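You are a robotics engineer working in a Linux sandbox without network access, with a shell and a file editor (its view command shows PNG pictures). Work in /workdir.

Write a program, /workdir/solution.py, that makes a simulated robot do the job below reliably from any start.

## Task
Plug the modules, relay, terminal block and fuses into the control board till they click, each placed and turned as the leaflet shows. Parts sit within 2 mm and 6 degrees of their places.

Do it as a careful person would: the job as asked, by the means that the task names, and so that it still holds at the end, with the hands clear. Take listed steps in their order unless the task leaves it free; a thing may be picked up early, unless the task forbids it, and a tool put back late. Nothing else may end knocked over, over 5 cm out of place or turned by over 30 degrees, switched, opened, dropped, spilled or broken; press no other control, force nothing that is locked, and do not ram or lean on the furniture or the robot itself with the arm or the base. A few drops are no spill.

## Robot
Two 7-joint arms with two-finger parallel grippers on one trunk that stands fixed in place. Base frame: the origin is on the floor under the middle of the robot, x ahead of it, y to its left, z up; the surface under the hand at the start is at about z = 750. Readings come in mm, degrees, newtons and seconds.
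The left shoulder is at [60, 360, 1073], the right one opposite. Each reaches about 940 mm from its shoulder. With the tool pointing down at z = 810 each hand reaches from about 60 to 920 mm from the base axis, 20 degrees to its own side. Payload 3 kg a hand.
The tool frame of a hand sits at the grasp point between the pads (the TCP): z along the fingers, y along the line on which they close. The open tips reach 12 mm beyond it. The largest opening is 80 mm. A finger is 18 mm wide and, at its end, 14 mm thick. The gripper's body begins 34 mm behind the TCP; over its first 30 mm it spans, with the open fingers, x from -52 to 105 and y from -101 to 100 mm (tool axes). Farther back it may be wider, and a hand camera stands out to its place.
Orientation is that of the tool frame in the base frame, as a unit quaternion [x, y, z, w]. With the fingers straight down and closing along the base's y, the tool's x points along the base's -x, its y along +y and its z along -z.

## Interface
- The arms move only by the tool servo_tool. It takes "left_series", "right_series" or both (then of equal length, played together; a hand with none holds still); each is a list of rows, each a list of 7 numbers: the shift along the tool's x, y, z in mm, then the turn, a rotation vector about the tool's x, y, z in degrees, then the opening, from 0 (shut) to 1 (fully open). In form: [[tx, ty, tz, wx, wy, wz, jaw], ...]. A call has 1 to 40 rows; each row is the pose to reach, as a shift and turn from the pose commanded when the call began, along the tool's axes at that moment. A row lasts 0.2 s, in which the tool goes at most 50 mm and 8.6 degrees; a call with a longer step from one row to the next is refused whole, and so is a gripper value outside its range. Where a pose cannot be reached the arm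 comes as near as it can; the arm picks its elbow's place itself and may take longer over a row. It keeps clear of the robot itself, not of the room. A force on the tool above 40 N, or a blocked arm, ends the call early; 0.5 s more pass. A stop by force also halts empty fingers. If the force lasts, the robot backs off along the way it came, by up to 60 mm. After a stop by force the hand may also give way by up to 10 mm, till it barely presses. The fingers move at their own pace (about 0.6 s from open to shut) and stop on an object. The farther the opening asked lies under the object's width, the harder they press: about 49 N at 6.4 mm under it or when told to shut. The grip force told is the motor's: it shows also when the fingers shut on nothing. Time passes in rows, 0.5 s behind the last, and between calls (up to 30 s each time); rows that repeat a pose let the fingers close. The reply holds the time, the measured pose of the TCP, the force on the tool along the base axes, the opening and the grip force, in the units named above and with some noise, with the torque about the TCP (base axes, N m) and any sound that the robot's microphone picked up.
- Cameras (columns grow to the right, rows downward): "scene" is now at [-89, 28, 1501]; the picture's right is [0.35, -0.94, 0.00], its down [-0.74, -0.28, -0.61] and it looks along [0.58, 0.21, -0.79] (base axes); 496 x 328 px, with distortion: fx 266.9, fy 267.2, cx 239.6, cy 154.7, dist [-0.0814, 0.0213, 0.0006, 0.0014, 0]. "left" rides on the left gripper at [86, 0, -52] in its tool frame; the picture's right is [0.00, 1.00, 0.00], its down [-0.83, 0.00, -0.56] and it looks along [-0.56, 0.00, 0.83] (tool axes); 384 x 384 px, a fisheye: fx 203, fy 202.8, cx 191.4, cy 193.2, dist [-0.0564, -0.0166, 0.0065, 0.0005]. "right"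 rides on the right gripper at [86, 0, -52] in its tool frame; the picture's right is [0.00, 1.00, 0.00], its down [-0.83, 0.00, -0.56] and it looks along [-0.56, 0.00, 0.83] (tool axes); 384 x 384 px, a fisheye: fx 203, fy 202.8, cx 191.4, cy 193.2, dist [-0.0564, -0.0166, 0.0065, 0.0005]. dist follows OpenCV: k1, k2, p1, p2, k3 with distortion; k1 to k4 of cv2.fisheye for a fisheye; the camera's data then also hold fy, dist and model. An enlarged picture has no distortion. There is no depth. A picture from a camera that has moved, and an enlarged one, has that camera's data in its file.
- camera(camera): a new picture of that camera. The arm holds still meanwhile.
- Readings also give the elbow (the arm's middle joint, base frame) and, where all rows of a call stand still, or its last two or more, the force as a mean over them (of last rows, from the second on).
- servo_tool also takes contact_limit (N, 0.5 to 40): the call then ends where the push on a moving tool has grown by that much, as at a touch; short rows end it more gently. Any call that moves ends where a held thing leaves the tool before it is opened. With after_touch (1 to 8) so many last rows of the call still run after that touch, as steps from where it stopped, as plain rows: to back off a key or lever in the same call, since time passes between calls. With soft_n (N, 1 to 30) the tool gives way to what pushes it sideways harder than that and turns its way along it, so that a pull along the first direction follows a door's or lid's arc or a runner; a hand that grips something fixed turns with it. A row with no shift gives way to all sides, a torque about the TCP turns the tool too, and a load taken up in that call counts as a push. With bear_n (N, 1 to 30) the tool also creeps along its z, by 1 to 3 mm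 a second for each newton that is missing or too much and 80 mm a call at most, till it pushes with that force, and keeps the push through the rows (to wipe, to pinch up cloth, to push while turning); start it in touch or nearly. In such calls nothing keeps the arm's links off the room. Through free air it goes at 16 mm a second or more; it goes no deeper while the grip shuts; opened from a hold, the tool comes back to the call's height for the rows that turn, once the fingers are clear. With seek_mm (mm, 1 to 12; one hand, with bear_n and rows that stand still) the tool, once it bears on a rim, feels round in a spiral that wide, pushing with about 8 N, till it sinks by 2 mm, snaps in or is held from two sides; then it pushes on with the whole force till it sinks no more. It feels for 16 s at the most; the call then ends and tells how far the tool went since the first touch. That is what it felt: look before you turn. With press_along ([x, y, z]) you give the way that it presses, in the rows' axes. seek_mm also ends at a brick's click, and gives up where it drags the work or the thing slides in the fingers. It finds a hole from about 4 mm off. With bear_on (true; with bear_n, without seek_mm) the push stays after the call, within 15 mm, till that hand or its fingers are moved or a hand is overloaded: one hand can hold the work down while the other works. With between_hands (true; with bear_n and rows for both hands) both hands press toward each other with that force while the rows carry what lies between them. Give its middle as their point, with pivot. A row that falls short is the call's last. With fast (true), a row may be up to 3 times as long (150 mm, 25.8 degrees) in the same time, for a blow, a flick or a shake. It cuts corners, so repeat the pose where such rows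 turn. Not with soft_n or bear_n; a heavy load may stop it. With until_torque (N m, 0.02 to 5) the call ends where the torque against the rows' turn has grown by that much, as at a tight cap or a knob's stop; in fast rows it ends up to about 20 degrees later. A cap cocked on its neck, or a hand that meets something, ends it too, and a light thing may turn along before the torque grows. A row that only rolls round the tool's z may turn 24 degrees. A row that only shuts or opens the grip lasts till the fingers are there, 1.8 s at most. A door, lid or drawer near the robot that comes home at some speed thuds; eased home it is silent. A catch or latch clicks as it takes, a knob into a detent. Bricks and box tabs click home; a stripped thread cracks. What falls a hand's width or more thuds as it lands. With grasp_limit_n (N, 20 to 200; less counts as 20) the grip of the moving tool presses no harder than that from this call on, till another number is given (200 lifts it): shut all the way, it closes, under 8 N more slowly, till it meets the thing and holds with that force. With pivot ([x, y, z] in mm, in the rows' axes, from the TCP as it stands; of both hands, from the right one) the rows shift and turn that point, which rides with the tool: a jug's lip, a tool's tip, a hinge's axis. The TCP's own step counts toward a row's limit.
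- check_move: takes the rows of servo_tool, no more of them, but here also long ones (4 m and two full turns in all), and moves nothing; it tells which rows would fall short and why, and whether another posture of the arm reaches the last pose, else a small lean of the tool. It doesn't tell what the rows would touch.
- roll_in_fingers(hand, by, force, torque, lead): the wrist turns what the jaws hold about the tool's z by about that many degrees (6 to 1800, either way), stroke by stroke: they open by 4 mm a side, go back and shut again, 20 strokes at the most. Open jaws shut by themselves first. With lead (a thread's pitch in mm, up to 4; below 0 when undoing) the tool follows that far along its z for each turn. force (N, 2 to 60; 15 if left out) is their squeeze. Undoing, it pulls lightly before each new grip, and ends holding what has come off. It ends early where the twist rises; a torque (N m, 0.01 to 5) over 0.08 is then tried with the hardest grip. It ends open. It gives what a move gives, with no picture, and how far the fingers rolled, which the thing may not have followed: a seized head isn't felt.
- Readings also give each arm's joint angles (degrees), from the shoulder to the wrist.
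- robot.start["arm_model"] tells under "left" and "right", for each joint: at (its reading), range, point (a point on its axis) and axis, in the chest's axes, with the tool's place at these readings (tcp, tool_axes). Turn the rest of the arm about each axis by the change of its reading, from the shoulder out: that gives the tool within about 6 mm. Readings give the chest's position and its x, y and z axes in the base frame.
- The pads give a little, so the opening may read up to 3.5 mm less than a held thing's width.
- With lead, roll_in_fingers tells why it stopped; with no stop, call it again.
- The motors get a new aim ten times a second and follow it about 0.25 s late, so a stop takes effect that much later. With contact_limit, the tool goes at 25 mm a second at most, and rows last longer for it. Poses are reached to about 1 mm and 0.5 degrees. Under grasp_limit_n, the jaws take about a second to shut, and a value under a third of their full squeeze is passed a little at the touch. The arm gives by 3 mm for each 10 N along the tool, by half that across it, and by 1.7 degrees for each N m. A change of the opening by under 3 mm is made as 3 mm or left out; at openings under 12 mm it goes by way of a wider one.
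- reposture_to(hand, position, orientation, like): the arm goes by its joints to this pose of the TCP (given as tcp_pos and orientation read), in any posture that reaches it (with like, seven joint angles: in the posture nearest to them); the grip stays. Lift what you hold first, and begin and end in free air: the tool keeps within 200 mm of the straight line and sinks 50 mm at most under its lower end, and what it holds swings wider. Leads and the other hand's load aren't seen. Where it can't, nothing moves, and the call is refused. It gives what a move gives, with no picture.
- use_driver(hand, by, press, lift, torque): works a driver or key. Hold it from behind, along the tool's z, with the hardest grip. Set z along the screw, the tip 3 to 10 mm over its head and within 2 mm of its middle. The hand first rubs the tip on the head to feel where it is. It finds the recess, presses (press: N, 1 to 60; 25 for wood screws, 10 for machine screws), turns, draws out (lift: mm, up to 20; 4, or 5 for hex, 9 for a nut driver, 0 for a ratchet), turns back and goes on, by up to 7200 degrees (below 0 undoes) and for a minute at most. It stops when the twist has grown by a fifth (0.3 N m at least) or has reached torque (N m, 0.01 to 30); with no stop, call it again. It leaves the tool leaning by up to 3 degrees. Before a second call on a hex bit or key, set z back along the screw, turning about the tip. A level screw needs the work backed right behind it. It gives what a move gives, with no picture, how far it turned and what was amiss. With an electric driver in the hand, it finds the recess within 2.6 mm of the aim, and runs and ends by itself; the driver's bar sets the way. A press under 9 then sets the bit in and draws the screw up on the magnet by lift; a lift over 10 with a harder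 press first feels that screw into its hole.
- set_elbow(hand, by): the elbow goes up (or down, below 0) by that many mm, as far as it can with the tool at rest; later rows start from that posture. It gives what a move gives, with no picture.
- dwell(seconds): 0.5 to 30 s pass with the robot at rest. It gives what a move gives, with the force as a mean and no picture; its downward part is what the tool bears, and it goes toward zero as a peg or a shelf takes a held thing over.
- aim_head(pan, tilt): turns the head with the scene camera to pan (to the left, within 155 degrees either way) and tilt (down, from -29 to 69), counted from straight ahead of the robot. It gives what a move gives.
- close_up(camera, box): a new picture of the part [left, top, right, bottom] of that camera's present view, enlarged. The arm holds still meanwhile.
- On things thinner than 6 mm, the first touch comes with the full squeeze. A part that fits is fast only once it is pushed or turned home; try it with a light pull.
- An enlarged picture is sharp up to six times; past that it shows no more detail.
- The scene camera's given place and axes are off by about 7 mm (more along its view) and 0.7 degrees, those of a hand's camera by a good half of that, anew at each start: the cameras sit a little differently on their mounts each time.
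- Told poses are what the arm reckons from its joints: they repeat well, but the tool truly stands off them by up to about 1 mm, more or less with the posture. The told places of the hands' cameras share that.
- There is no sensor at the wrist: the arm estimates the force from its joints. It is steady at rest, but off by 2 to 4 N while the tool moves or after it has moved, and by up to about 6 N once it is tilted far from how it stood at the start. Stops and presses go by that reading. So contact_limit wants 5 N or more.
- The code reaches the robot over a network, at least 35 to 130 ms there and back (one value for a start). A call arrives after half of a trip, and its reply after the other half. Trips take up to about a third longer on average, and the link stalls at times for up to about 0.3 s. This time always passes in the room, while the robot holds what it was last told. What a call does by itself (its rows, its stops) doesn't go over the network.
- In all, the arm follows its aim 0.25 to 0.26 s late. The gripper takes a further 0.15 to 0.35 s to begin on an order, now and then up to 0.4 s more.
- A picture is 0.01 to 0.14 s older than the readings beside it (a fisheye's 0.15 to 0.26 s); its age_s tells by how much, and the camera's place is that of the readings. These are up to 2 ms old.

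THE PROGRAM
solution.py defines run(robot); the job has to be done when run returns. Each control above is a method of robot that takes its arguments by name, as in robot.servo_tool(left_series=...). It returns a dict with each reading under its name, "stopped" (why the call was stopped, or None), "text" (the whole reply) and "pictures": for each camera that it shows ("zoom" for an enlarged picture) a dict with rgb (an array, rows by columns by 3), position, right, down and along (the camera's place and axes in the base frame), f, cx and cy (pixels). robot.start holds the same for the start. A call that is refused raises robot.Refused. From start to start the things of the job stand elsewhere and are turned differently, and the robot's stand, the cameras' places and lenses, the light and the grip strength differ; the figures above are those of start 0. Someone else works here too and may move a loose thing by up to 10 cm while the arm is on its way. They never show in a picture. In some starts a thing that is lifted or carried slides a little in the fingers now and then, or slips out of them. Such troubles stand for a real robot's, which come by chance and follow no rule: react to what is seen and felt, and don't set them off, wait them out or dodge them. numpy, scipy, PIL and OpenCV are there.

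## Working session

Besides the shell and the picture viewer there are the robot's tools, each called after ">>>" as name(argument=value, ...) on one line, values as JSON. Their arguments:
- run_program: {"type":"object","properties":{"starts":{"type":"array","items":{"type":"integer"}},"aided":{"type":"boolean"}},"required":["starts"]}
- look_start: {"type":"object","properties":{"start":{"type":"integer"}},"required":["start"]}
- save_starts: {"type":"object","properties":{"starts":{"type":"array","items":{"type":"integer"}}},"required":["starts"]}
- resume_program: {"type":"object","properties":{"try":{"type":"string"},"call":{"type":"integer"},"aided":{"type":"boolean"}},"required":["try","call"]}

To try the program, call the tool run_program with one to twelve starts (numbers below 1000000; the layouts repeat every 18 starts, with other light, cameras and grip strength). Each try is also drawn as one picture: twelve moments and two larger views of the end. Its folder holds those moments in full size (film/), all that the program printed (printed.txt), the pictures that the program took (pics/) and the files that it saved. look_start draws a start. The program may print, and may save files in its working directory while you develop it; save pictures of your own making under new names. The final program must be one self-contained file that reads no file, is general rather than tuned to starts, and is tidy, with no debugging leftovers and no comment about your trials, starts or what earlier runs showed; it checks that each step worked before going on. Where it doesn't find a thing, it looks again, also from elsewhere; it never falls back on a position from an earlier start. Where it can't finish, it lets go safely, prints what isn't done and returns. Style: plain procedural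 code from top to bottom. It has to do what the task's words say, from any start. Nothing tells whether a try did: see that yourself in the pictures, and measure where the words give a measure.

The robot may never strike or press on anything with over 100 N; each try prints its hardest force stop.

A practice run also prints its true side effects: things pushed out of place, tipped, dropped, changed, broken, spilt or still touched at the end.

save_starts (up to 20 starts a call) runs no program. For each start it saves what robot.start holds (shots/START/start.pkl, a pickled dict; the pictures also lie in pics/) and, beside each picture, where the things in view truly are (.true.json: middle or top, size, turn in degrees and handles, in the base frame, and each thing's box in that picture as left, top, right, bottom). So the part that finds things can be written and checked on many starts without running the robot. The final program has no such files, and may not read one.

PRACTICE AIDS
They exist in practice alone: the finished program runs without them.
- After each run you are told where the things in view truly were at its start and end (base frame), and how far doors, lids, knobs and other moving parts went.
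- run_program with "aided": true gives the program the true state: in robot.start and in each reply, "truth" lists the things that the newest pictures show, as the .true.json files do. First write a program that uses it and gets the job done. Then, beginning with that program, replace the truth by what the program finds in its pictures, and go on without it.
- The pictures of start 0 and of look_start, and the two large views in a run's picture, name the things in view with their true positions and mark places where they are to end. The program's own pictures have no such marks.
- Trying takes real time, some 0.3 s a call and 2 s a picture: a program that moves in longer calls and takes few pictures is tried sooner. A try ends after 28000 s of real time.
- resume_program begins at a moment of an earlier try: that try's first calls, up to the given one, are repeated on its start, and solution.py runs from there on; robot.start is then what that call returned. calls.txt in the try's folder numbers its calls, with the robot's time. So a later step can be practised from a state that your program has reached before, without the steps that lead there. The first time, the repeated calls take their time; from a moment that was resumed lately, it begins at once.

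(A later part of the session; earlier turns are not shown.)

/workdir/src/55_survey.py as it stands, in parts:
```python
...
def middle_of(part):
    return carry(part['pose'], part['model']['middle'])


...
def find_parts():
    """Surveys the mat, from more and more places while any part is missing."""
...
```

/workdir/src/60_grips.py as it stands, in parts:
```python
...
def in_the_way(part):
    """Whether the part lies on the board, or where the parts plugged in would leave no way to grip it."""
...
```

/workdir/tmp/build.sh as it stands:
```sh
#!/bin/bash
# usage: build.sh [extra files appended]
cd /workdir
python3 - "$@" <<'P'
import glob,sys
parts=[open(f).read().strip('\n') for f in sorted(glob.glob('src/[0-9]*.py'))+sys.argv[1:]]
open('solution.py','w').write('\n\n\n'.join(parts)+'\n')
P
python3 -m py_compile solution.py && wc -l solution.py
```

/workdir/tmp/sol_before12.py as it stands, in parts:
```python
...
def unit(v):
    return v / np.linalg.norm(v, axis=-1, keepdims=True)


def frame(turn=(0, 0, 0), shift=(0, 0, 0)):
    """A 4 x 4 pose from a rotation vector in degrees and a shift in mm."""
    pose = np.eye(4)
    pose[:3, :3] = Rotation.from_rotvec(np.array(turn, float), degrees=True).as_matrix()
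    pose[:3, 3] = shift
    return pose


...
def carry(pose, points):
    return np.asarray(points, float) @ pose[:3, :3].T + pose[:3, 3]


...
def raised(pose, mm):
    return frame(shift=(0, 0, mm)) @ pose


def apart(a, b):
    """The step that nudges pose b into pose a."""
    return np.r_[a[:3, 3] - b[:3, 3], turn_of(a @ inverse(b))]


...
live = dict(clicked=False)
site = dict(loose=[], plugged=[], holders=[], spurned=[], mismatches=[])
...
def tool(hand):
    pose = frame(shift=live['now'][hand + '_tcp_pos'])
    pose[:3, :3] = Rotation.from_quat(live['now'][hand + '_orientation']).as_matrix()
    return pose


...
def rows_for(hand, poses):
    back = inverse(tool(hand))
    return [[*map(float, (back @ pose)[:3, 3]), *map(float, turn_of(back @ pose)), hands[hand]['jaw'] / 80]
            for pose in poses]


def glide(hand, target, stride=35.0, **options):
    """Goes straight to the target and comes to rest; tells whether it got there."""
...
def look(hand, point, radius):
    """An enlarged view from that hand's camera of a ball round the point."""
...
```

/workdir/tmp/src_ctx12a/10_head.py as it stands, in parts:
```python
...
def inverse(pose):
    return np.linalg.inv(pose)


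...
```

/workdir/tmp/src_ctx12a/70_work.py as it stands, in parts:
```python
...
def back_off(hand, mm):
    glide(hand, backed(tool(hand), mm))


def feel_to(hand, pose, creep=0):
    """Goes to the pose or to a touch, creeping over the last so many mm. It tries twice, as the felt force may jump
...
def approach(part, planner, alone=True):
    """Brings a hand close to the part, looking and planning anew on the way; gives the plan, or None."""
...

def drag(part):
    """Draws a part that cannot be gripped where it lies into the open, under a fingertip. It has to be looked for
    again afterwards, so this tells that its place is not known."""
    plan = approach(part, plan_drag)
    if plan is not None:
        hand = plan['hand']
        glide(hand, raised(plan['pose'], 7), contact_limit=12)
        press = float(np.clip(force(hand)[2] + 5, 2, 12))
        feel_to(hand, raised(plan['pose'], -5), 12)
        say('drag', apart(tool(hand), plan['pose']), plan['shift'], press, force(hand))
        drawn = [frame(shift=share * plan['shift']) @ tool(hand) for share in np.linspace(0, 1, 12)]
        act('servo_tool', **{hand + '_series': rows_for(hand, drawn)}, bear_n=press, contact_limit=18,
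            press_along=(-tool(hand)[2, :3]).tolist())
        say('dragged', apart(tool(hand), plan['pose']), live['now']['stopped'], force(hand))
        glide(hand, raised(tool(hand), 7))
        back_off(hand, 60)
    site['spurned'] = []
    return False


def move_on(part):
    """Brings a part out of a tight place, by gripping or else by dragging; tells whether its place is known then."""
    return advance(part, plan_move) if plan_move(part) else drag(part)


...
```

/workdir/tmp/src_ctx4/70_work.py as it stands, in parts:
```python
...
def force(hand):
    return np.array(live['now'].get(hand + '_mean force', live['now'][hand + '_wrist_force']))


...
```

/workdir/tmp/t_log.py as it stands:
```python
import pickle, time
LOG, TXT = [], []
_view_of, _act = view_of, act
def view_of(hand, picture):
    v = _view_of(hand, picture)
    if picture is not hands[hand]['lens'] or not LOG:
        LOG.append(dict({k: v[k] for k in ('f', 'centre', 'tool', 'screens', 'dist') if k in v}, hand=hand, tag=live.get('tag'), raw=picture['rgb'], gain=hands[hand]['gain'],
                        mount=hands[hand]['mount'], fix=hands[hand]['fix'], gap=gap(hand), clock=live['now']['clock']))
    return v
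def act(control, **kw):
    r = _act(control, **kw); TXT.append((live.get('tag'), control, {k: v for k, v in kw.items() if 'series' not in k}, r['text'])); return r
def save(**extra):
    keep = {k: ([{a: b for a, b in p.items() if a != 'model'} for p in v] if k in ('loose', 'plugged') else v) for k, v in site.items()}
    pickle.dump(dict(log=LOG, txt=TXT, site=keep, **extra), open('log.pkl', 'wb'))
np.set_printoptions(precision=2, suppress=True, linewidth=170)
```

```bash
cd /workdir && cat src/40_robot.py src/43_space.py src/90_run.py; cat tmp/t_go2.py tmp/t_dragpics.py; grep -n "def dragging_ways" -A32 tmp/final_v2.py
```

```text
OTHER = {'left': 'right', 'right': 'left'}
live = dict(clicked=False)
site = dict(loose=[], plugged=[], holders=[], spurned=[], mismatches=[])
hands = {'left': dict(side=1, jaw=80.0), 'right': dict(side=-1, jaw=80.0)}


def act(control, **arguments):
    """Calls a control of the robot, keeps its readings and notes a part's click, or its pop on coming out again.
    A call that is refused counts as stopped."""
    try:
        live['now'] = getattr(live['robot'], control)(**arguments)
    except live['robot'].Refused as refusal:
        live['now'] = dict(live['now'], stopped=f'refused: {refusal}', heard='')
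    heard = live['now'].get('heard', '')
    live['clicked'] = (live['clicked'] or 'snap' in heard) and 'pop' not in heard
    return live['now']


def tool(hand):
    pose = frame(shift=live['now'][hand + '_tcp_pos'])
    pose[:3, :3] = Rotation.from_quat(live['now'][hand + '_orientation']).as_matrix()
    return pose


def gap(hand):
    return live['now'][hand + '_finger_gap']


def force(hand):
    return np.array(live['now'][hand + '_wrist_force'])


def downward(heading, place=(0, 0, 0), lean=(0, 0, 0)):
    """The tool pointing down at a heading, then leaned by a rotation vector."""
    return frame(lean, place) @ frame((0, 0, heading)) @ frame((0, 180, 0))


def lean_and_heading(hand, pose):
    """The arguments of downward for a pose, with the heading counted within the wrist's range."""
    axis = np.cross(-EZ, pose[:3, 2])
    lean = unit(axis + 1e-12) * np.degrees(np.arctan2(np.linalg.norm(axis), -pose[2, 2]))
    closing = (frame(-lean) @ pose)[:3, 1]
    reach = pose[:3, 3] - 200 * pose[:3, 2] - hands[hand]['shoulder']
    middle = np.degrees(np.arctan2(reach[1], reach[0])) - 45 * hands[hand]['side']
    return np.r_[lean, (np.degrees(np.arctan2(-closing[0], closing[1])) - middle + 180) % 360 - 180 + middle]


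def between(hand, start, end, stride=35.0):
    """The poses on the direct way from start to end, a row's step apart."""
    a, b = (np.r_[pose[:3, 3], lean_and_heading(hand, pose)] for pose in (start, end))
    count = int(max(np.linalg.norm((b - a)[:3]) / stride, np.linalg.norm((b - a)[3:]) * 5 / stride)) + 1
    return [downward(c[6], c[:3], c[3:6]) for c in np.linspace(a, b, count + 1)[1:]]


def rows_for(hand, poses):
    back = inverse(tool(hand))
    return [[*map(float, (back @ pose)[:3, 3]), *map(float, turn_of(back @ pose)), hands[hand]['jaw'] / 80]
            for pose in poses]


def glide(hand, target, stride=35.0, **options):
    """Goes straight to the target and comes to rest; tells whether it got there."""
    for _ in range(6):
        poses = between(hand, tool(hand), target, stride)
        reply = act('servo_tool', **{hand + '_series': rows_for(hand, (poses + [target])[:20])}, **options)
        if reply['stopped'] or len(poses) < 20:
            break
    miss = apart(target, tool(hand))
    return not reply['stopped'] and np.linalg.norm(miss[:3]) < 5 and np.linalg.norm(miss[3:]) < 3


def set_jaw(hand, opening, **options):
    hands[hand]['jaw'] = opening
    act('servo_tool', **{hand + '_series': [[0, 0, 0, 0, 0, 0, opening / 80]] * 3}, **options)


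def told_camera(picture):
    return posed([picture['right'], picture['down'], picture['along']], picture['position'])


def camera(hand):
    return tool(hand) @ hands[hand]['mount'] @ hands[hand]['fix']


def view_of(hand, picture):
    """A picture of that hand's camera with its true pose, its white balance and the hands that stand in it."""
    told, other = told_camera(picture), OTHER[hand]
    at = told @ inverse(hands[hand]['mount'])
    view = dict(image=picture['rgb'].astype(np.float32) * hands[hand]['gain'], f=picture['f'], tool=at, backdrop=[],
                centre=np.array([picture['cx'], picture['cy']]),
                screens=[(at, *hand_boxes(gap(hand), 0.5)), (tool(other), *hand_boxes(gap(other), 1.5))])
    if picture.get('model') == 'fisheye':
        view['dist'] = picture['dist']
    return placed(view, told @ hands[hand]['fix'])


def look(hand, point, radius):
    """An enlarged view from that hand's camera of a ball round the point."""
    whole = placed(view_of(hand, hands[hand]['lens']), camera(hand))
    half = int(np.clip(whole['f'] * np.arctan2(radius, np.linalg.norm(point - whole['pose'][:3, 3])), 32, 140))
    left, top = np.clip(project(whole, point) - half, 0, np.array(whole['image'].shape[1::-1]) - 2 * half).astype(int)
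    box = [int(edge) for edge in (left, top, left + 2 * half, top + 2 * half)]
    return view_of(hand, live['robot'].close_up(camera=hand, box=box)['pictures']['zoom'])


def glance(hand):
    return view_of(hand, live['robot'].camera(camera=hand)['pictures'][hand])


def set_up(robot):
    live.update(robot=robot, now=robot.start)
    for hand, kit in hands.items():
        lens = robot.start['pictures'][hand]
        kit.update(lens=lens, mount=inverse(tool(hand)) @ told_camera(lens), fix=np.eye(4), gain=np.ones(3, np.float32))
        model = robot.start['arm_model'][hand]
        chest = posed(robot.start['chest axes'], robot.start['chest position'])
        kit.update(model=model, chest=chest, tip=posed(model['tool_axes'], model['tcp']),
                   shoulder=carry(chest, model['point'][0]))
REACH = 800
LEAFLET_WIDTH, LEAFLET_LEAN = 420, 26


def solids(pose, low, high, margin):
    """Boxes in a pose's frame, as rows of middle, axes, half sizes and the margin to keep round them."""
    low, high = np.atleast_2d(np.array(low, float), np.array(high, float))
    return np.c_[carry(pose, (low + high) / 2), np.tile(pose[:3, :3].T.ravel(), (len(low), 1)), (high - low) / 2,
                 np.broadcast_to(margin, len(low))]


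def rod(a, b, radius):
    along = unit(b - a)
    across = unit(np.cross(along, (0.3, 0.5, 0.8)))
    return np.r_[(a + b) / 2, along, across, np.cross(along, across), np.linalg.norm(b - a) / 2, 0, 0, radius]


def clearance(ours, theirs):
    """The least gap between two sets of solids, by separating axes, up to 30 mm; below 0 where they meet."""
    sizes = [np.linalg.norm(rows[:, 12:15], axis=1) + rows[:, 15] for rows in (ours, theirs)]
    i, j = np.nonzero(np.linalg.norm(ours[:, None, :3] - theirs[:, :3], axis=2) < sizes[0][:, None] + sizes[1] + 30)
    a, b = ours[i], theirs[j]
    own, other, offset = a[:, 3:12].reshape(-1, 3, 3), b[:, 3:12].reshape(-1, 3, 3), (b - a)[:, None, :3]
    lines = unit(np.hstack([own, other, np.cross(own[:, :, None], other[:, None]).reshape(-1, 9, 3), offset]) + 1e-9)
    spans = np.hstack([own * a[:, 12:15, None], other * b[:, 12:15, None]])
    gaps = np.abs((lines * offset).sum(2)) - np.abs(lines @ spans.transpose(0, 2, 1)).sum(2)
    return (gaps.max(1) - a[:, 15] - b[:, 15]).min(initial=30)


def hand_solids(pose, opening):
    low, high = hand_boxes(opening)
    wrist = [((20, -14, -100), (80, 14, -62)), ((78, -20, -88), (110, 20, -44)), ((-95, -32, -155), (50, 32, -100))]
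    return np.vstack([solids(pose, low, high, np.where(high[:, 2] > -34, 0, 3)),
                      solids(pose, *np.array(wrist).transpose(1, 0, 2), 3)])


def arm_solids(hand, points, axes, pose):
    """The arm's links from the shoulder to the flange as rounded rods."""
    shoulder, elbow, wrist, down = points[0], points[3], points[5], pose[:3, 2]
    upper, flange = 0.2 * shoulder + 0.8 * points[2], pose[:3, 3] - 207 * down
    fore, bulge = wrist + 280 * hands[hand]['side'] * axes[4], -82 * hands[hand]['side'] * axes[5]
    return np.array([rod(shoulder, upper, 62), rod(upper, elbow, 62),
                     rod(elbow - 60 * axes[3], elbow + 60 * axes[3], 64),
                     rod(elbow, fore, 62), rod(fore, (fore + wrist) / 2, 60), rod(wrist, wrist + bulge, 56),
                     rod((2 * fore + wrist) / 3 + bulge / 2, wrist + bulge, 50), rod(wrist, flange, 52),
                     rod(flange - 45 * down, flange + 75 * down, 50)])


def limb(hand, angles):
    """The whole arm with its hand and whatever the fingers may hold."""
    links = links_at(hand, angles)
    return np.vstack([arm_solids(hand, *links), hand_solids(links[2], gap(hand)),
                      solids(links[2], (-23, -10, 0), (23, 10, 26), 0)])


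def widened(rows, margin):
    return rows + margin * np.eye(16)[15]


def standing(but=None):
    """The table, the wall on its left, the clutter on its right, the leaning leaflet and the things on the mat."""
    (back, left, _, right), ends = site['borders'], site['leaflet_ends']
    things = [(part['model'], part['pose']) for part in site['loose'] + site['plugged'] if part is not but]
    return np.vstack([solids(site['mat'], (-900, -900, -200), (900, 900, 0), 0.3),
                      solids(left, (-1500, 35, -800), (1500, 400, 1500), 6),
                      solids(right, (-900, 130, 0), (900, 900, 185), 0),
                      solids(back @ frame((-LEAFLET_LEAN, 0, 0)), [(ends[0], 0, -100), (-900, 110, -100)],
                             [(ends[1], 400, 900), (900, 400, 900)], (4, 7))]
                     + [solids(pose, model['low'] - (2, 2, 0), model['high'] + (2, 2, 0), 0.3)
                        for model, pose in fixtures()]
                     + [solids(pose, *bounds(model), 1) for model, pose in things])


def fixtures():
    return [(BOARD, site['board'])] + [(HOLDER, pose) for pose in site['holders']]


def joints(hand):
    return np.array(live['now'][hand + '_joint angles'])


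def posture_through(hand, poses, opening, room, cramped=False):
    """A posture for the first of the poses from which the hand can go through the others clear of the room. In a
    cramped place the elbow may swivel farther."""
    far = max(np.linalg.norm(pose[:3, 3] - 200 * pose[:3, 2] - hands[hand]['shoulder']) for pose in poses) > REACH
    if far or any(clearance(hand_solids(pose, opening), room) < 0 for pose in poses[::-1]):
        return None
    best = (10, None)
    for swivel in (0, -20, 20, -40, 40) + (-60,) * cramped:
        ends = [posture_for(hand, pose, swivel) for pose in (poses[0], poses[-1])]
        if ends[0] is None or ends[1] is None:
            continue
        spare = min(clearance(arm_solids(hand, *links_at(hand, angles)), room) for angles in ends)
        best = max(best, (spare, ends[0]), key=lambda item: item[0])
        if spare > 25:
            break
    return best[1]


def swing_fits(hand, start, end):
    """Whether the tool keeps near its straight line, and above the floor that the robot sets for such a swing."""
    places = np.array([links_at(hand, angles)[2][:3, 3] for angles in np.linspace(start, end, 9)])
    stray = np.linalg.norm(places - np.linspace(places[0], places[-1], 9), axis=1).max()
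    return stray < 190 and places[:, 2].min() > places[[0, -1], 2].min() - 42


def way_clear(hand, stops, room):
    """Whether the arm keeps clear of the room through these postures; near their ends it may be as close as there."""
    legs = list(zip(stops, stops[1:]))
    if any(stop is None for stop in stops) or not all(swing_fits(hand, *leg) for leg in legs):
        return False
    ends = [(links_at(hand, stop)[2][:3, 3], clearance(limb(hand, stop), room) - 1) for stop in (stops[0], stops[-1])]
    for start, end in legs:
        for angles in np.linspace(start, end, int(np.abs(end - start).max() / 3) + 3):
            place = links_at(hand, angles)[2][:3, 3]
            least = min(9, *(spare + np.linalg.norm(place - there) / 15 for there, spare in ends))
            if clearance(limb(hand, angles), room) < least:
                return False
    return True


def eased(hand, angles, toward):
    """The posture with the tool drawn a little way toward a point in the open."""
    pose = links_at(hand, angles)[2]
    way = toward - pose[:3, 3]
    return posture_for(hand, nudged(pose, np.r_[way * min(1, 110 / (np.linalg.norm(way) + 1)), 0, 0, 0]), angles[2])


def wide_routes(hand, start, goal):
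    """Stops between two postures for a few long swings, by way of the open air."""
    yield []
    middle = open_air(hand)
    out, hub, into = eased(hand, start, middle), posture_for(hand, downward(0, middle), 0), eased(hand, goal, middle)
    yield from ([into], [out], [out, into], [hub], [out, hub], [hub, into], [out, hub, into])


def low_routes(hand, start, goal):
    """Stops a short way apart between two postures, on or a little above the tool's straight line, and if need be
    straight above its ends."""
    first, last = (links_at(hand, angles)[2] for angles in (start, goal))
    for rise, forth, stride in itertools.product((0, 12, 25, 40, 60, 90), (0, 40), (150, 90)):
        poses = [frame(shift=forth * unit((open_air(hand) - pose[:3, 3]) * (1, 1, 0))) @ pose
                 for pose in between(hand, first, last, stride)[:-1]]
        swivels = np.linspace(start[2], goal[2], len(poses) + 2)
        stops = [posture_for(hand, raised(pose, rise), swivel) for pose, swivel in zip([first, *poses, last], swivels)]
        yield from (stops[1:-1], stops[:-1], stops[1:], stops)[:4 if rise else 1]


def travel(hand, goal):
    """Takes the arm to a posture by a way that is clear of everything known, and a low one if it carries a part;
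    tells whether it got there."""
    room = np.vstack([standing(), widened(limb(OTHER[hand], joints(OTHER[hand])), 10)])
    kinds = (low_routes, wide_routes) if hands[hand]['jaw'] == 0 and gap(hand) > 1.5 else (wide_routes, low_routes)
    for kind in kinds if goal is not None else []:
        start = joints(hand)
        for route in kind(hand, start, goal):
            if way_clear(hand, [start, *route, goal], room):
                if all(swing_to(hand, stop) for stop in [*route, goal]):
                    return True
                if not (live['now']['stopped'] or '').startswith('refused'):
                    return False
                if np.abs(joints(hand) - start).max() > 3:
                    break
    return False


def open_air(hand):
    """A point with room all round, over that hand's side of the mat."""
    point = carry(site['mat'], (0 if hand == 'left' else 230, -90, 230))
    return np.r_[np.clip(point[0], 420, 520), point[1:]]


def go_to(hand, pose):
    there = np.linalg.norm(apart(pose, tool(hand))) < 5
    return there or travel(hand, posture_through(hand, [pose], gap(hand), standing()))


def park(hand):
    """Takes the hand out of the other one's way."""
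    aside = carry(site['mat'], (-120, 0, 480) if hand == 'left' else (580, 0, 360))
    parked = go_to(hand, downward(0, (400, *aside[1:])))
    if parked:
        hands[hand]['parked'] = joints(hand)
    return parked

def assemble():
    """Frees the parts that lie in the way, then plugs in one part after the other in the leaflet's order."""
    find_parts()
    for _ in range(5):
        part = next(filter(in_the_way, site['loose']), None)
        say('===== in the way', part and part['name'])
        if part is None:
            break
        if not move_on(part):
            find_parts()
    for done, (name, *_) in enumerate(STEPS):
        unseen = 0
        for _ in range(14):
            live['tag'] = '%d %s' % (done, name)
            say('=====', name, round(live['now']['clock']))
            if not work_on(name):
                find_parts()
            unseen += all(part['name'] != name for part in site['loose'])
            if len(site['plugged']) > done or unseen > 2:
                break
        if len(site['plugged']) == done:
            return


def run(robot):
    set_up(robot)
    if find_board() and get_bearings():
        assemble()
        clear_away('right')
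        clear_away('left')
    else:
        print('The board was not found, or the cameras could not be checked.')
    print('Not plugged in: ' + ', '.join(wanted()) if wanted() else 'All parts are plugged in.')
# resume harness without a log: takes its bearings anew, then plugs in parts from FIRST up to LAST
START,FIRST,LAST,ROUNDS=map(int,open('/workdir/tmp/go2.txt').read().split())
def run(robot):
    class R: start=pickle.load(open(f'/workdir/shots/{START}/start.pkl','rb'))
    set_up(R); home=joints('left')
    live.update(robot=robot,now=robot.start,tag='first')
    try:
        for h in ('right','left'): hands[h]['jaw']=gap(h)
        glide('left',raised(tool('left'),100)); set_jaw('left',80); set_jaw('right',80); print(swing_to('left',home), find_board(), get_bearings())
        site['plugged']=[dict(name=n,model=MODELS[n],pose=seat_of(j)) for j,(n,_,_) in enumerate(STEPS[:FIRST])]
        print(site['leaflet_ends'])
        find_parts()
        for _ in range(ROUNDS):
            say('=====',round(live['now']['clock']))
            if not work_on(wanted()[0]): find_parts()
            if len(site['plugged'])>=LAST: break
    finally:
        open('said.txt','w').write('\n'.join(SAID)+'\n'); save()
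    print('plugged',len(site['plugged']))
_act2=act
def act(control,**kw):
    if 'press_along' in kw:
        h='left' if 'left_series' in kw else 'right'; p=carry(tool(h),(0,0,12)); look(h,p,40)
        r=_act2(control,**kw); look(h,carry(tool(h),(0,0,12)),55); return r
    return _act2(control,**kw)
1418:def dragging_ways(part, rooms, like):
1419-    """The hands and poses in which a fingertip can bear on the part's top and draw it into the open. The jaws are
1420-    ajar, so that nothing gets wedged between them."""
1421-    top, shifts = np.r_[middle_of(part)[:2], heights(part).max()], open_ways(part, rooms['left'])
1422-    tilts = (0, -13, 13, -20, 20, -25, 25, -30, 30, -35, 35)
1423-    leans = (0, -15, 15, -23, -26, -29, -33, 30, 38, 44, 50, 56)
1424-    slants = sorted(itertools.product(tilts, leans), key=np.linalg.norm) if shifts else []
1425-    for (tilt, lean), ahead in itertools.product(slants, (0, 5)):
1426-        tip = frame(shift=(8.5 * np.sign(lean), -15 * np.sign(tilt) if tilt else 9, -12))
1427-        slanted = frame((tilt, 0, 0)) @ frame((0, lean, 0)) @ tip
1428-        poses = [downward(heading, top + ahead * unit(shifts[0])) @ slanted for heading in range(0, 360, 5)]
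1429-        poses = [pose for pose in poses if not like or close(pose, like['pose'], 15, 15)]
1430-        poses = [pose for pose in poses if clearance(hand_solids(pose, 4), rooms['left']) >= 0]
1431-        for pose, shift, hand in itertools.product(poses, shifts, hands):
1432-            drawn = [frame(shift=share * shift) @ pose for share in (0, 0.5, 1)]
1433-            if posture_through(hand, drawn, 4, rooms[hand], True) is not None:
1434-                yield hand, dict(at=inverse(part['pose']) @ pose, use='drag', opening=4, shift=shift)
1435-
1436-
1437-def plan_drag(part, like=None):
1438-    rooms = rooms_for(part)
1439-    return first_plan(part, dragging_ways(rested(part), rooms, like), rooms, like)
1440-
1441-
1442-def in_the_way(part):
1443-    """Whether the part lies on the board, or where the parts plugged in would leave no way to grip it."""
1444-    beyond = (np.abs(carry(inverse(site['board']), middle_of(part))[:2]) - (85, 55)).max()
1445-    if beyond < 0 or beyond > 50:
1446-        return beyond < 0
1447-    filled = [solids(seat_of(step), *bounds(MODELS[STEPS[step][0]]), 3) for step in range(len(STEPS))]
1448-    return not first_plan(part, moving_ways(part), {hand: np.vstack([room, *filled])
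1449-                                                    for hand, room in rooms_for(part).items()})
1450-
```

```bash
cd /workdir && cat tmp/fric.txt; cat tmp/t_fric.py; cat tmp/k7.py
```

```text
g=P['green driver']
go_to('left',downward(0,middle_of(g)+90*EZ)); set_jaw('left',20)
trial(g,'as now',0,3,0,1.5,'bear',5,4)
trial(g,'as now',180,3,0,1.5,'bear',5,4)
trial(g,'as now',90,3,0,1.5,'bear',5,4)
trial(g,'slow',270,3,0,1.5,'wait',5,12)
trial(g,'slow',0,3,0,1.5,'wait',5,12)
trial(g,'hard',180,3,0,1.5,'wait',12,12)
trial(g,'hard',0,3,0,1.5,'wait',12,12)
trial(g,'pos',180,3,0,1.5,'pos',5,12)
trial(g,'pos',0,3,0,1.5,'pos',5,12)
trial(g,'inner corner',90,0,0,12,'wait',5,12)
trial(g,'outer corner',270,13,0,-15,'wait',5,12)
t=P['terminal block']
go_to('left',downward(0,middle_of(t)+90*EZ))
trial(t,'as now',0,3,0,1.5,'bear',5,4)
trial(t,'slow',180,3,0,1.5,'wait',5,12)
trial(t,'edge',0,3,-25,1.5,'wait',5,12)
trial(t,'inner corner',180,0,0,12,'wait',5,12)
trial(t,'outer corner',0,13,0,-15,'wait',5,12)
def trial(part,label,toward,y,lean,tilt,mode,load,rows,length=16,turn=0):
    M=part['model']; zs=part['pose'][:3,2]; base=np.degrees(np.arctan2(zs[1],zs[0]))
    shift=carry(frame((0,0,base+toward)),length*EX)
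    top=np.r_[middle_of(part)[:2],heights(part).max()]
    pose=downward(turn,top)@frame((0,lean,0))@frame((tilt,0,0))@frame(shift=(8.5*np.sign(lean),10+y,-12))
    glide('left',backed(pose,40)); locate('left',part); before=middle_of(part)
    pose[:2,3]+=before[:2]-top[:2]
    glide('left',raised(pose,7)); free=force('left'); feel_to('left',raised(pose,-5),12); z0=tool('left')[2,3]; f0=force('left')-free
    if mode=='pos':
        start=raised(tool('left'),-0.3*load); drawn=[start]*3+[frame(shift=s*shift)@start for s in np.linspace(0,1,rows)]
        act('servo_tool',left_series=rows_for('left',drawn+drawn[-1:]*2))
    else:
        start=tool('left'); drawn=[start]*(5 if mode=='wait' else 0)+[frame(shift=s*shift)@start for s in np.linspace(0,1,rows)]
        act('servo_tool',left_series=rows_for('left',drawn),bear_n=float(free[2]+load),contact_limit=18,press_along=(-tool('left')[2,:3]).tolist())
    f1=force('left')-free; dz=tool('left')[2,3]-z0
    glide('left',raised(tool('left'),8)); glide('left',backed(tool('left'),35)); ok=locate('left',part)
    print('%s %-22s to%4d y%2d l%3d t%3d %s %2dN r%d: moved %5.1f of %d  dz %.1f'%(part['name'][:5],label,toward,y,lean,tilt,mode,load,rows,(middle_of(part)-before)@unit(shift),length,dz),f0.round(0),f1.round(0),ok)
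def run(robot):
    class R: start=pickle.load(open('/workdir/shots/104/start.pkl','rb'))
    set_up(R); d=pickle.load(open('/workdir/runs/052_start104/log.pkl','rb'))
    live.update(robot=robot,now=robot.start,tag='first')
    for l in d['log']: hands[l['hand']].update(fix=l['fix'],gain=l['gain'])
    site.update({k:d['site'][k] for k in ('board','mat','borders','holders','leaflet_ends','mismatches')})
    site['loose']=[dict(p,model=MODELS[p['name']]) for p in d['site']['loose'] if p['name']!='purple driver']
    site['plugged']=[dict(p,model=MODELS[p['name']]) for p in d['site']['plugged']]; del d
    for h in ('right','left'): hands[h]['jaw']=gap(h); clear_away(h)
    P={p['name']:p for p in site['loose']}
    exec(open('/workdir/tmp/fric.txt').read(),globals(),locals())
    save()
exec(open('/workdir/tmp/off.py').read())
R=[r for r in pickle.load(open('/workdir/tmp/k3a.pkl','rb')) if r[4]=='D' or (r[4]=='X' and r[6]<0 and r[9]<12)][int(sys.argv[1])::int(sys.argv[2])]
def job(r):
    L,k=r[:2]; world(L); name=STEPS[k][0]
    site['plugged']=[dict(name=n,model=MODELS[n],pose=seat_of(j)) for j,(n,_,_) in enumerate(STEPS[:k])]
    p=dict(name=name,model=MODELS[name],pose=r[5]); site['loose']=[p]
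    if plan_pick(p): return None
    t=time.time(); b=plan_drag(p)
    return 'L%-2d %-6s %4.0f %4.0f foot %4.0f wall %4.0f  %s %.0fs'%(L,name[:6],r[2],r[3],r[6],r[9],'%s o%d l%d t%d %s'%('HOOK' if b['hook'] else 'top',b['opening'],np.degrees(np.arcsin(b['pose'][2,0])),np.degrees(np.arcsin(b['pose'][2,1])),carry(inverse(site['mat']),site['mat'][:3,3]+b['shift'])[:2].round()) if b else 'X',time.time()-t)
with Pool(2) as p:
    for l in p.imap(job,R):
        if l: print(l,flush=True)
```

```bash
cd /workdir && cp -r src tmp/src_ctx13a && python3 - <<'P'
s=open('src/70_work.py').read()
a=s.index('def drag(part):'); b=s.index('def move_on(part):')
new='''def rub_along(plan):
    """Sets a fingertip on the part's top and draws it on in slow, short strokes, as long as it does not slide off."""
    hand = plan['hand']
    glide(hand, raised(plan['pose'], 7), contact_limit=12)
    press = float(np.clip(force(hand)[2] + 9, 4, 14))
    feel_to(hand, raised(plan['pose'], -5), 12)
    say('drag', apart(tool(hand), plan['pose']), plan['shift'], press, force(hand))
    touch = tool(hand)
    for _ in range(int(np.linalg.norm(plan['shift']) / 11)):
        drawn = [frame(shift=max(mm, 0) * unit(plan['shift'])) @ tool(hand) for mm in range(-3, 12)]
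        reply = act('servo_tool', **{hand + '_series': rows_for(hand, drawn)}, bear_n=press, contact_limit=20,
                    press_along=(-tool(hand)[2, :3]).tolist())
        say('dragged', apart(tool(hand), plan['pose']), live['now']['stopped'], force(hand))
        if reply['stopped'] or apart(tool(hand), touch)[2] < -4:
            break


def drag(part):
    """Draws a part that cannot be gripped where it lies into the open with one finger. It has to be looked for again
    afterwards, so this tells that its place is not known."""
    plan = approach(part, plan_drag)
    if plan is not None:
        hand = plan['hand']
        if not plan['hook']:
            rub_along(plan)
        elif feel_to(hand, plan['pose'], 12):
            say('hook', apart(tool(hand), plan['pose']), plan['shift'], force(hand))
            glide(hand, frame(shift=plan['shift']) @ plan['pose'], 4, contact_limit=10)
            say('hooked', apart(tool(hand), plan['pose']), live['now']['stopped'], force(hand))
        glide(hand, raised(tool(hand), 7), contact_limit=15)
        back_off(hand, 60)
    site['spurned'] = []
    return False


'''
open('src/70_work.py','w').write(s[:a]+new+s[b:])
P
cat > tmp/t_dragpics.py <<'E'
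_say2=say
def say(*w):
    _say2(*w)
    if w and w[0] in ('drag','dragged','hook','hooked'):
        h=min(hands,key=lambda h:tool(h)[2,3]); look(h,carry(tool(h),(0,0,12)),60)
E
cat tmp/t_say.py; echo "104 3 4 3" > tmp/go2.txt; tmp/build.sh tmp/t_log.py tmp/t_say.py tmp/t_dragpics.py tmp/t_go2.py
```

```text
SAID=[]
def say(*words):
    SAID.append(' '.join(np.array2string(w,precision=1,suppress_small=True,separator=',').replace(' ','') if isinstance(w,np.ndarray) else str(w) for w in words))
_run=run
def run(robot):
    live['tag']='first'; t=time.process_time()
    try: _run(robot)
    finally:
        open('said.txt','w').write('\n'.join(SAID)+'\n'); save()
    print('plugged',len(site['plugged']),'cpu',round(time.process_time()-t))
_reads=reads_upright; TOPS=[]
def reads_upright(part):
    r=_reads(part); top=floor_grid(part['pose']@frame(shift=bounds(part['model'])[1]*EZ),np.linspace(-10,10,101),np.linspace(-3,3,31))
    TOPS.append((part['name'],bool(r),sample(part['view'],project(part['view'],top)))); pickle.dump(TOPS,open('tops.pkl','wb')); return r
2038 solution.py
```

>>> resume_program(try="049_start104", call=208)

```text
start 104: the program ran to its end; ended at 557 s after 135 calls; force stops 0; side effects: none; picture: runs/054_start104/film.png
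truly, at the start (base frame, mm): purple driver module middle [678.0, 517.0, 759.0], turned -109.0 degrees; purple driver module middle [561.0, 249.0, 759.0], turned 21.0 degrees; purple driver module middle [531.0, 515.0, 759.0], turned -122.0 degrees; green driver module middle [570.0, 378.0, 759.0], turned -157.0 degrees; processor module middle [522.0, 110.0, 760.0], turned 132.0 degrees; red blade fuse middle [485.0, 67.0, 754.0], turned -91.0 degrees; blue blade fuse middle [733.0, 206.0, 754.0], turned -53.0 degrees; orange relay middle [728.0, 138.0, 760.0], turned 122.0 degrees; terminal block middle [509.0, 282.0, 758.0], turned -137.0 degrees; glue bottle cap middle [620.0, -120.0, 901.0], turned -90.0 degrees; glue bottle middle [620.0, -120.0, 821.0], turned -90.0 degrees; parts holder middle [637.0, 140.0, 759.0], turned -90.0 degrees
truly, at the end (base frame, mm): purple driver module middle [533.0, 191.0, 759.0], turned -111.0 degrees; purple driver module middle [677.0, 387.0, 783.0], turned -90.0 degrees; purple driver module middle [677.0, 349.0, 783.0], turned -90.0 degrees; green driver module middle [570.0, 378.0, 759.0], turned -157.0 degrees; processor module middle [625.0, 377.0, 781.0], turned -90.0 degrees; red blade fuse middle [485.0, 67.0, 754.0], turned -91.0 degrees; blue blade fuse middle [733.0, 206.0, 754.0], turned -53.0 degrees; orange relay middle [728.0, 138.0, 760.0], turned 122.0 degrees; terminal block middle [509.0, 282.0, 758.0], turned -137.0 degrees; parts holder middle [637.0, 140.0, 759.0], turned -90.0 degrees; glue bottle middle [620.0, -120.0, 821.0], turned -90.0 degrees; glue bottle cap middle [620.0, -120.0, 901.0], turned -90.0 degrees; control board leaflet middle [877.0, 335.0, 885.0], turned -91.0 degrees
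True True True
[-218.  206.]
plugged 3
```

```bash
cd /workdir && cat runs/054_start104/said.txt | cut -c1-170; cat tmp/v9.py
```

```text
board cost 1.62
board seen [1.5,2.3,-0.7,0.2,0.1,0.1] 0.92
board seen [0.2,0.2,0.2,0.2,-0.2,0.1] 0.96
board seen [0.7,-0.3,0.3,0.2,-0.2,0.] 0.92
survey 2 ['te', 're', 'pu', 'gr', 're', 'bl']
===== 356
plan left drag [0.,0.,0.,132.] 0 [-196.7,102.3,6.7]
locate [-0.7,0.4,-1.6,6.1,1.3,1.5] m2.2 a0.56 low -3.8 tilt 105
locate [0.3,-2.2,1.9,-5.8,-1.5,-1.7] m2.0 a0.62 low -0.4 tilt 100
drag [-0.1,0.6,0.9,0.2,-0.2,-0.] [-56.3,-32.5,0.] 10.3 [-1.1,0.4,2.8]
dragged [-6.4,-2.6,0.2,0.6,-1.,0.1] None [4.8,4.1,10.8]
dragged [-17.8,-8.2,-0.4,0.4,-0.7,0.6] None [0.6,4.3,10.1]
dragged [-28.,-16.,-14.6,-0.,-0.1,0.1] None [-0.1,-1.8,8.9]
board seen [0.6,0.2,0.4,0.2,-0.2,0.] 0.95
board seen [0.7,-0.2,0.1,0.2,-0.2,0.] 0.91
survey 2 ['te', 're', 'pu', 'gr', 're', 'bl']
===== 425
plan left drag [0.,0.,0.,132.] 0 [-197.9,98.6,7.7]
locate [0.5,-0.9,-1.,1.1,-0.5,-0.1] m2.1 a0.53 low -0.8 tilt 100
locate [-0.1,0.,0.1,-0.4,0.7,0.6] m2.0 a0.57 low -0.7 tilt 100
drag [0.4,0.6,1.3,-0.3,-0.1,-0.2] [-56.3,-32.5,0.] 11.2 [-0.9,0.4,2.4]
dragged [-6.7,-3.4,0.4,0.3,-0.8,-0.3] None [5.7,2.2,11.7]
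dragged [-15.5,-8.7,0.5,0.3,-0.8,-0.2] None [6.3,3.7,11.6]
dragged [-25.5,-14.2,0.5,0.3,-0.8,-0.3] None [6.,3.7,10.6]
dragged [-34.2,-19.6,0.3,0.5,-1.,-0.3] None [5.9,4.,10.3]
dragged [-44.8,-25.7,0.5,0.3,-0.8,-0.3] None [6.2,1.9,9.2]
board seen [0.1,0.4,0.2,0.2,-0.2,0.] 0.93
board seen [0.8,-0.2,1.,0.2,-0.2,-0.] 0.91
survey 2 ['te', 're', 'pu', 'gr', 're', 'bl']
===== 503
plan left move [14.7,-3.1,0.,-101.9] 20.3 [-168.9,51.2,7.3]
locate [2.,-0.5,-0.2,0.1,0.4,-0.3] m1.9 a0.65 low -0.3 tilt 99
locate [-0.1,-0.4,0.1,0.5,1.1,-1.] m1.5 a0.59 low -0.4 tilt 100
down [0.6,-0.7,0.7,-0.,0.1,-0.1] low stop
gap 20.0 21.3
set down [141.5,-116.2,22.5] 19.6 False
locate [1.,-1.7,-7.8,-0.4,-0.9,-8.3] m1.9 a0.68 low -0.1 tilt 100
import pickle,sys,numpy as np,cv2
run=sys.argv[1]; L=pickle.load(open(f'/workdir/runs/{run}/log.pkl','rb'))['log']
if len(sys.argv)==4 and sys.argv[2]=='t':
    a,b=map(float,sys.argv[3].split(':')); print([(k,round(v['clock']),v['hand'][0],round(v['f']),round(v['tool'][2,3])) for k,v in enumerate(L) if a<v['clock']<b]); sys.exit()
ims=[cv2.resize(np.clip(L[int(k)]['raw']*L[int(k)]['gain'],0,255).astype(np.uint8),(384,384)) for k in sys.argv[2:]]
while len(ims)%3: ims.append(ims[0]*0)
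cv2.imwrite('/workdir/tmp/v9.png',np.vstack([np.hstack(ims[i:i+3]) for i in range(0,len(ims),3)])[...,::-1])
```

```bash
cd /workdir && python3 tmp/v9.py 054_start104 t 356:480
```

```text
[(17, 356, 'l', 349, 931), (18, 356, 'l', 452, 931), (19, 356, 'l', 527, 931), (20, 356, 'l', 929, 931), (21, 356, 'l', 698, 931), (22, 356, 'l', 944, 931), (23, 356, 'l', 214, 931), (24, 387, 'l', 1059, 849), (25, 393, 'l', 819, 804), (26, 402, 'l', 206, 779), (27, 405, 'l', 206, 778), (28, 409, 'l', 206, 778), (29, 413, 'l', 206, 764), (30, 419, 'l', 203, 931), (31, 421, 'l', 203, 931), (32, 421, 'l', 309, 931), (33, 421, 'l', 557, 931), (34, 421, 'l', 1059, 931), (35, 421, 'l', 441, 931), (36, 421, 'l', 1160, 931), (37, 421, 'l', 236, 931), (38, 421, 'l', 517, 931), (39, 425, 'l', 349, 932), (40, 425, 'l', 454, 932), (41, 425, 'l', 530, 932), (42, 425, 'l', 924, 932), (43, 425, 'l', 714, 932), (44, 425, 'l', 215, 932), (45, 425, 'l', 941, 932), (46, 457, 'l', 1061, 850), (47, 463, 'l', 789, 804), (48, 471, 'l', 206, 780), (49, 475, 'l', 206, 779), (50, 479, 'l', 206, 779)]
```

```bash
cd /workdir && python3 tmp/v9.py 054_start104 25 26 27 28 29 47 48 49 50
```

```text
(no output)
```

View /workdir/tmp/v9.png

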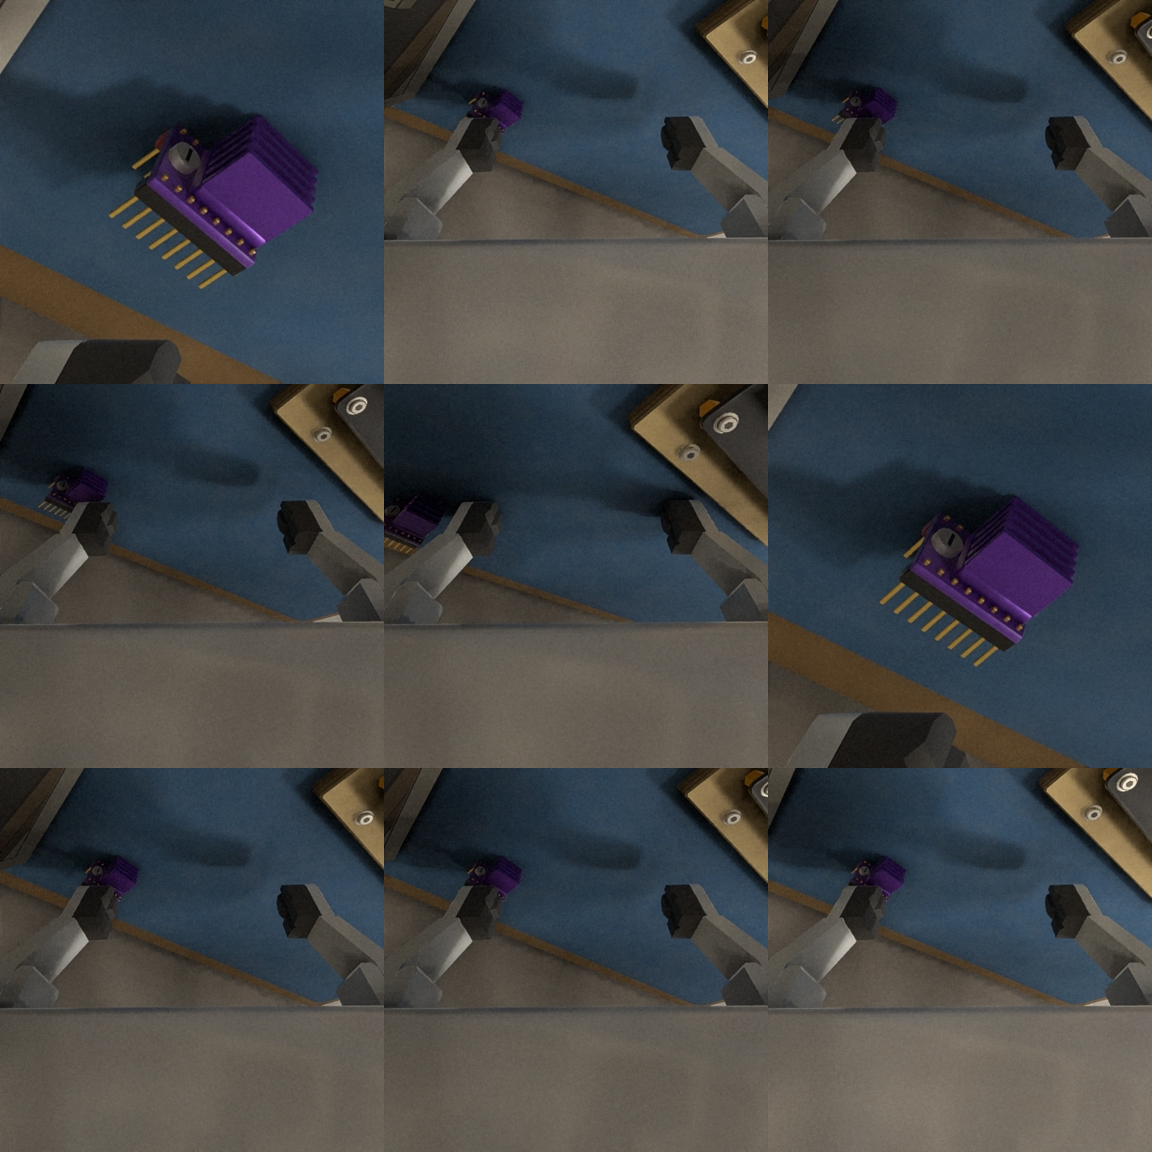

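```bash
cd /workdir; cat > tmp/t_hook.py <<'E'
def assemble():
    find_parts()
    for part in list(site['loose']):
        say('way', part['name'], in_the_way(part), carry(inverse(site['mat']), middle_of(part)))
    todo=[p for p in site['loose'] if in_the_way(p)]+[next(p for p in site['loose'] if p['name']==n) for n in ('green driver','processor','blue fuse','orange relay')]
    for part in todo:
        before=middle_of(part).copy(); name=part['name']
        say('=====', name, round(live['now']['clock']))
        drag(part); find_parts()
        after=min((middle_of(p) for p in site['loose'] if p['name']==name), key=lambda m: np.linalg.norm(m-before), default=before*0)
        say('MOVED', after-before)
E
grep -n "STEPS" src/20_models.py src/10_head.py | head; sed -n '/^STEPS/,/]$/p' src/20_models.py src/10_head.py
```

```text
src/20_models.py:140:STEPS = [('processor', -46, -22), ('purple driver', -57, 30), ('purple driver', -19, 30), ('purple driver', 19, 30),
STEPS = [('processor', -46, -22), ('purple driver', -57, 30), ('purple driver', -19, 30), ('purple driver', 19, 30),
         ('green driver', 57, 30), ('relay', 58, -6), ('terminal block', 58, -38), ('red fuse', 19, -6),
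         ('blue fuse', 19, -36)]
```

```bash
cd /workdir && sed -i "s/'orange relay'/'relay'/" tmp/t_hook.py && tmp/build.sh tmp/t_log.py tmp/t_say.py tmp/t_dragpics.py tmp/t_hook.py
```

```text
2030 solution.py
```

>>> run_program(starts=[11])

```text
start 11: the program ran to its end; ended at 367 s after 288 calls; force stops 0; side effects: none; picture: runs/055_start11/film.png
truly, at the start (base frame, mm): purple driver module middle [604.0, 498.0, 759.0], turned 137.0 degrees; purple driver module middle [433.0, 339.0, 759.0], turned 171.0 degrees; purple driver module middle [522.0, 371.0, 759.0], turned -117.0 degrees; green driver module middle [433.0, 96.0, 759.0], turned -133.0 degrees; processor module middle [480.0, 301.0, 760.0], turned 80.0 degrees; red blade fuse middle [475.0, 34.0, 754.0], turned -166.0 degrees; blue blade fuse middle [642.0, 182.0, 763.0], turned 74.0 degrees; orange relay middle [463.0, 164.0, 760.0], turned 17.0 degrees; terminal block middle [454.0, 242.0, 758.0], turned -115.0 degrees; glue bottle cap middle [570.0, -170.0, 901.0], turned -90.0 degrees; glue bottle middle [570.0, -170.0, 821.0], turned -90.0 degrees; parts holder middle [587.0, 90.0, 759.0], turned -90.0 degrees; control board leaflet middle [807.0, 264.0, 885.0], turned -97.0 degrees
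truly, at the end (base frame, mm): purple driver module middle [604.0, 498.0, 759.0], turned 137.0 degrees; purple driver module middle [433.0, 339.0, 759.0], turned 171.0 degrees; purple driver module middle [522.0, 371.0, 759.0], turned -117.0 degrees; green driver module middle [430.0, 92.0, 759.0], turned -124.0 degrees; processor module middle [480.0, 301.0, 760.0], turned 80.0 degrees; red blade fuse middle [475.0, 34.0, 754.0], turned -166.0 degrees; blue blade fuse middle [624.0, 169.0, 754.0], turned 89.0 degrees; orange relay middle [491.0, 116.0, 760.0], turned 17.0 degrees; terminal block middle [454.0, 242.0, 758.0], turned -115.0 degrees; glue bottle cap middle [570.0, -170.0, 901.0], turned -90.0 degrees; glue bottle middle [570.0, -170.0, 821.0], turned -90.0 degrees
Not plugged in: processor, purple driver, purple driver, purple driver, green driver, relay, terminal block, red fuse, blue fuse
plugged 0 cpu 497
```

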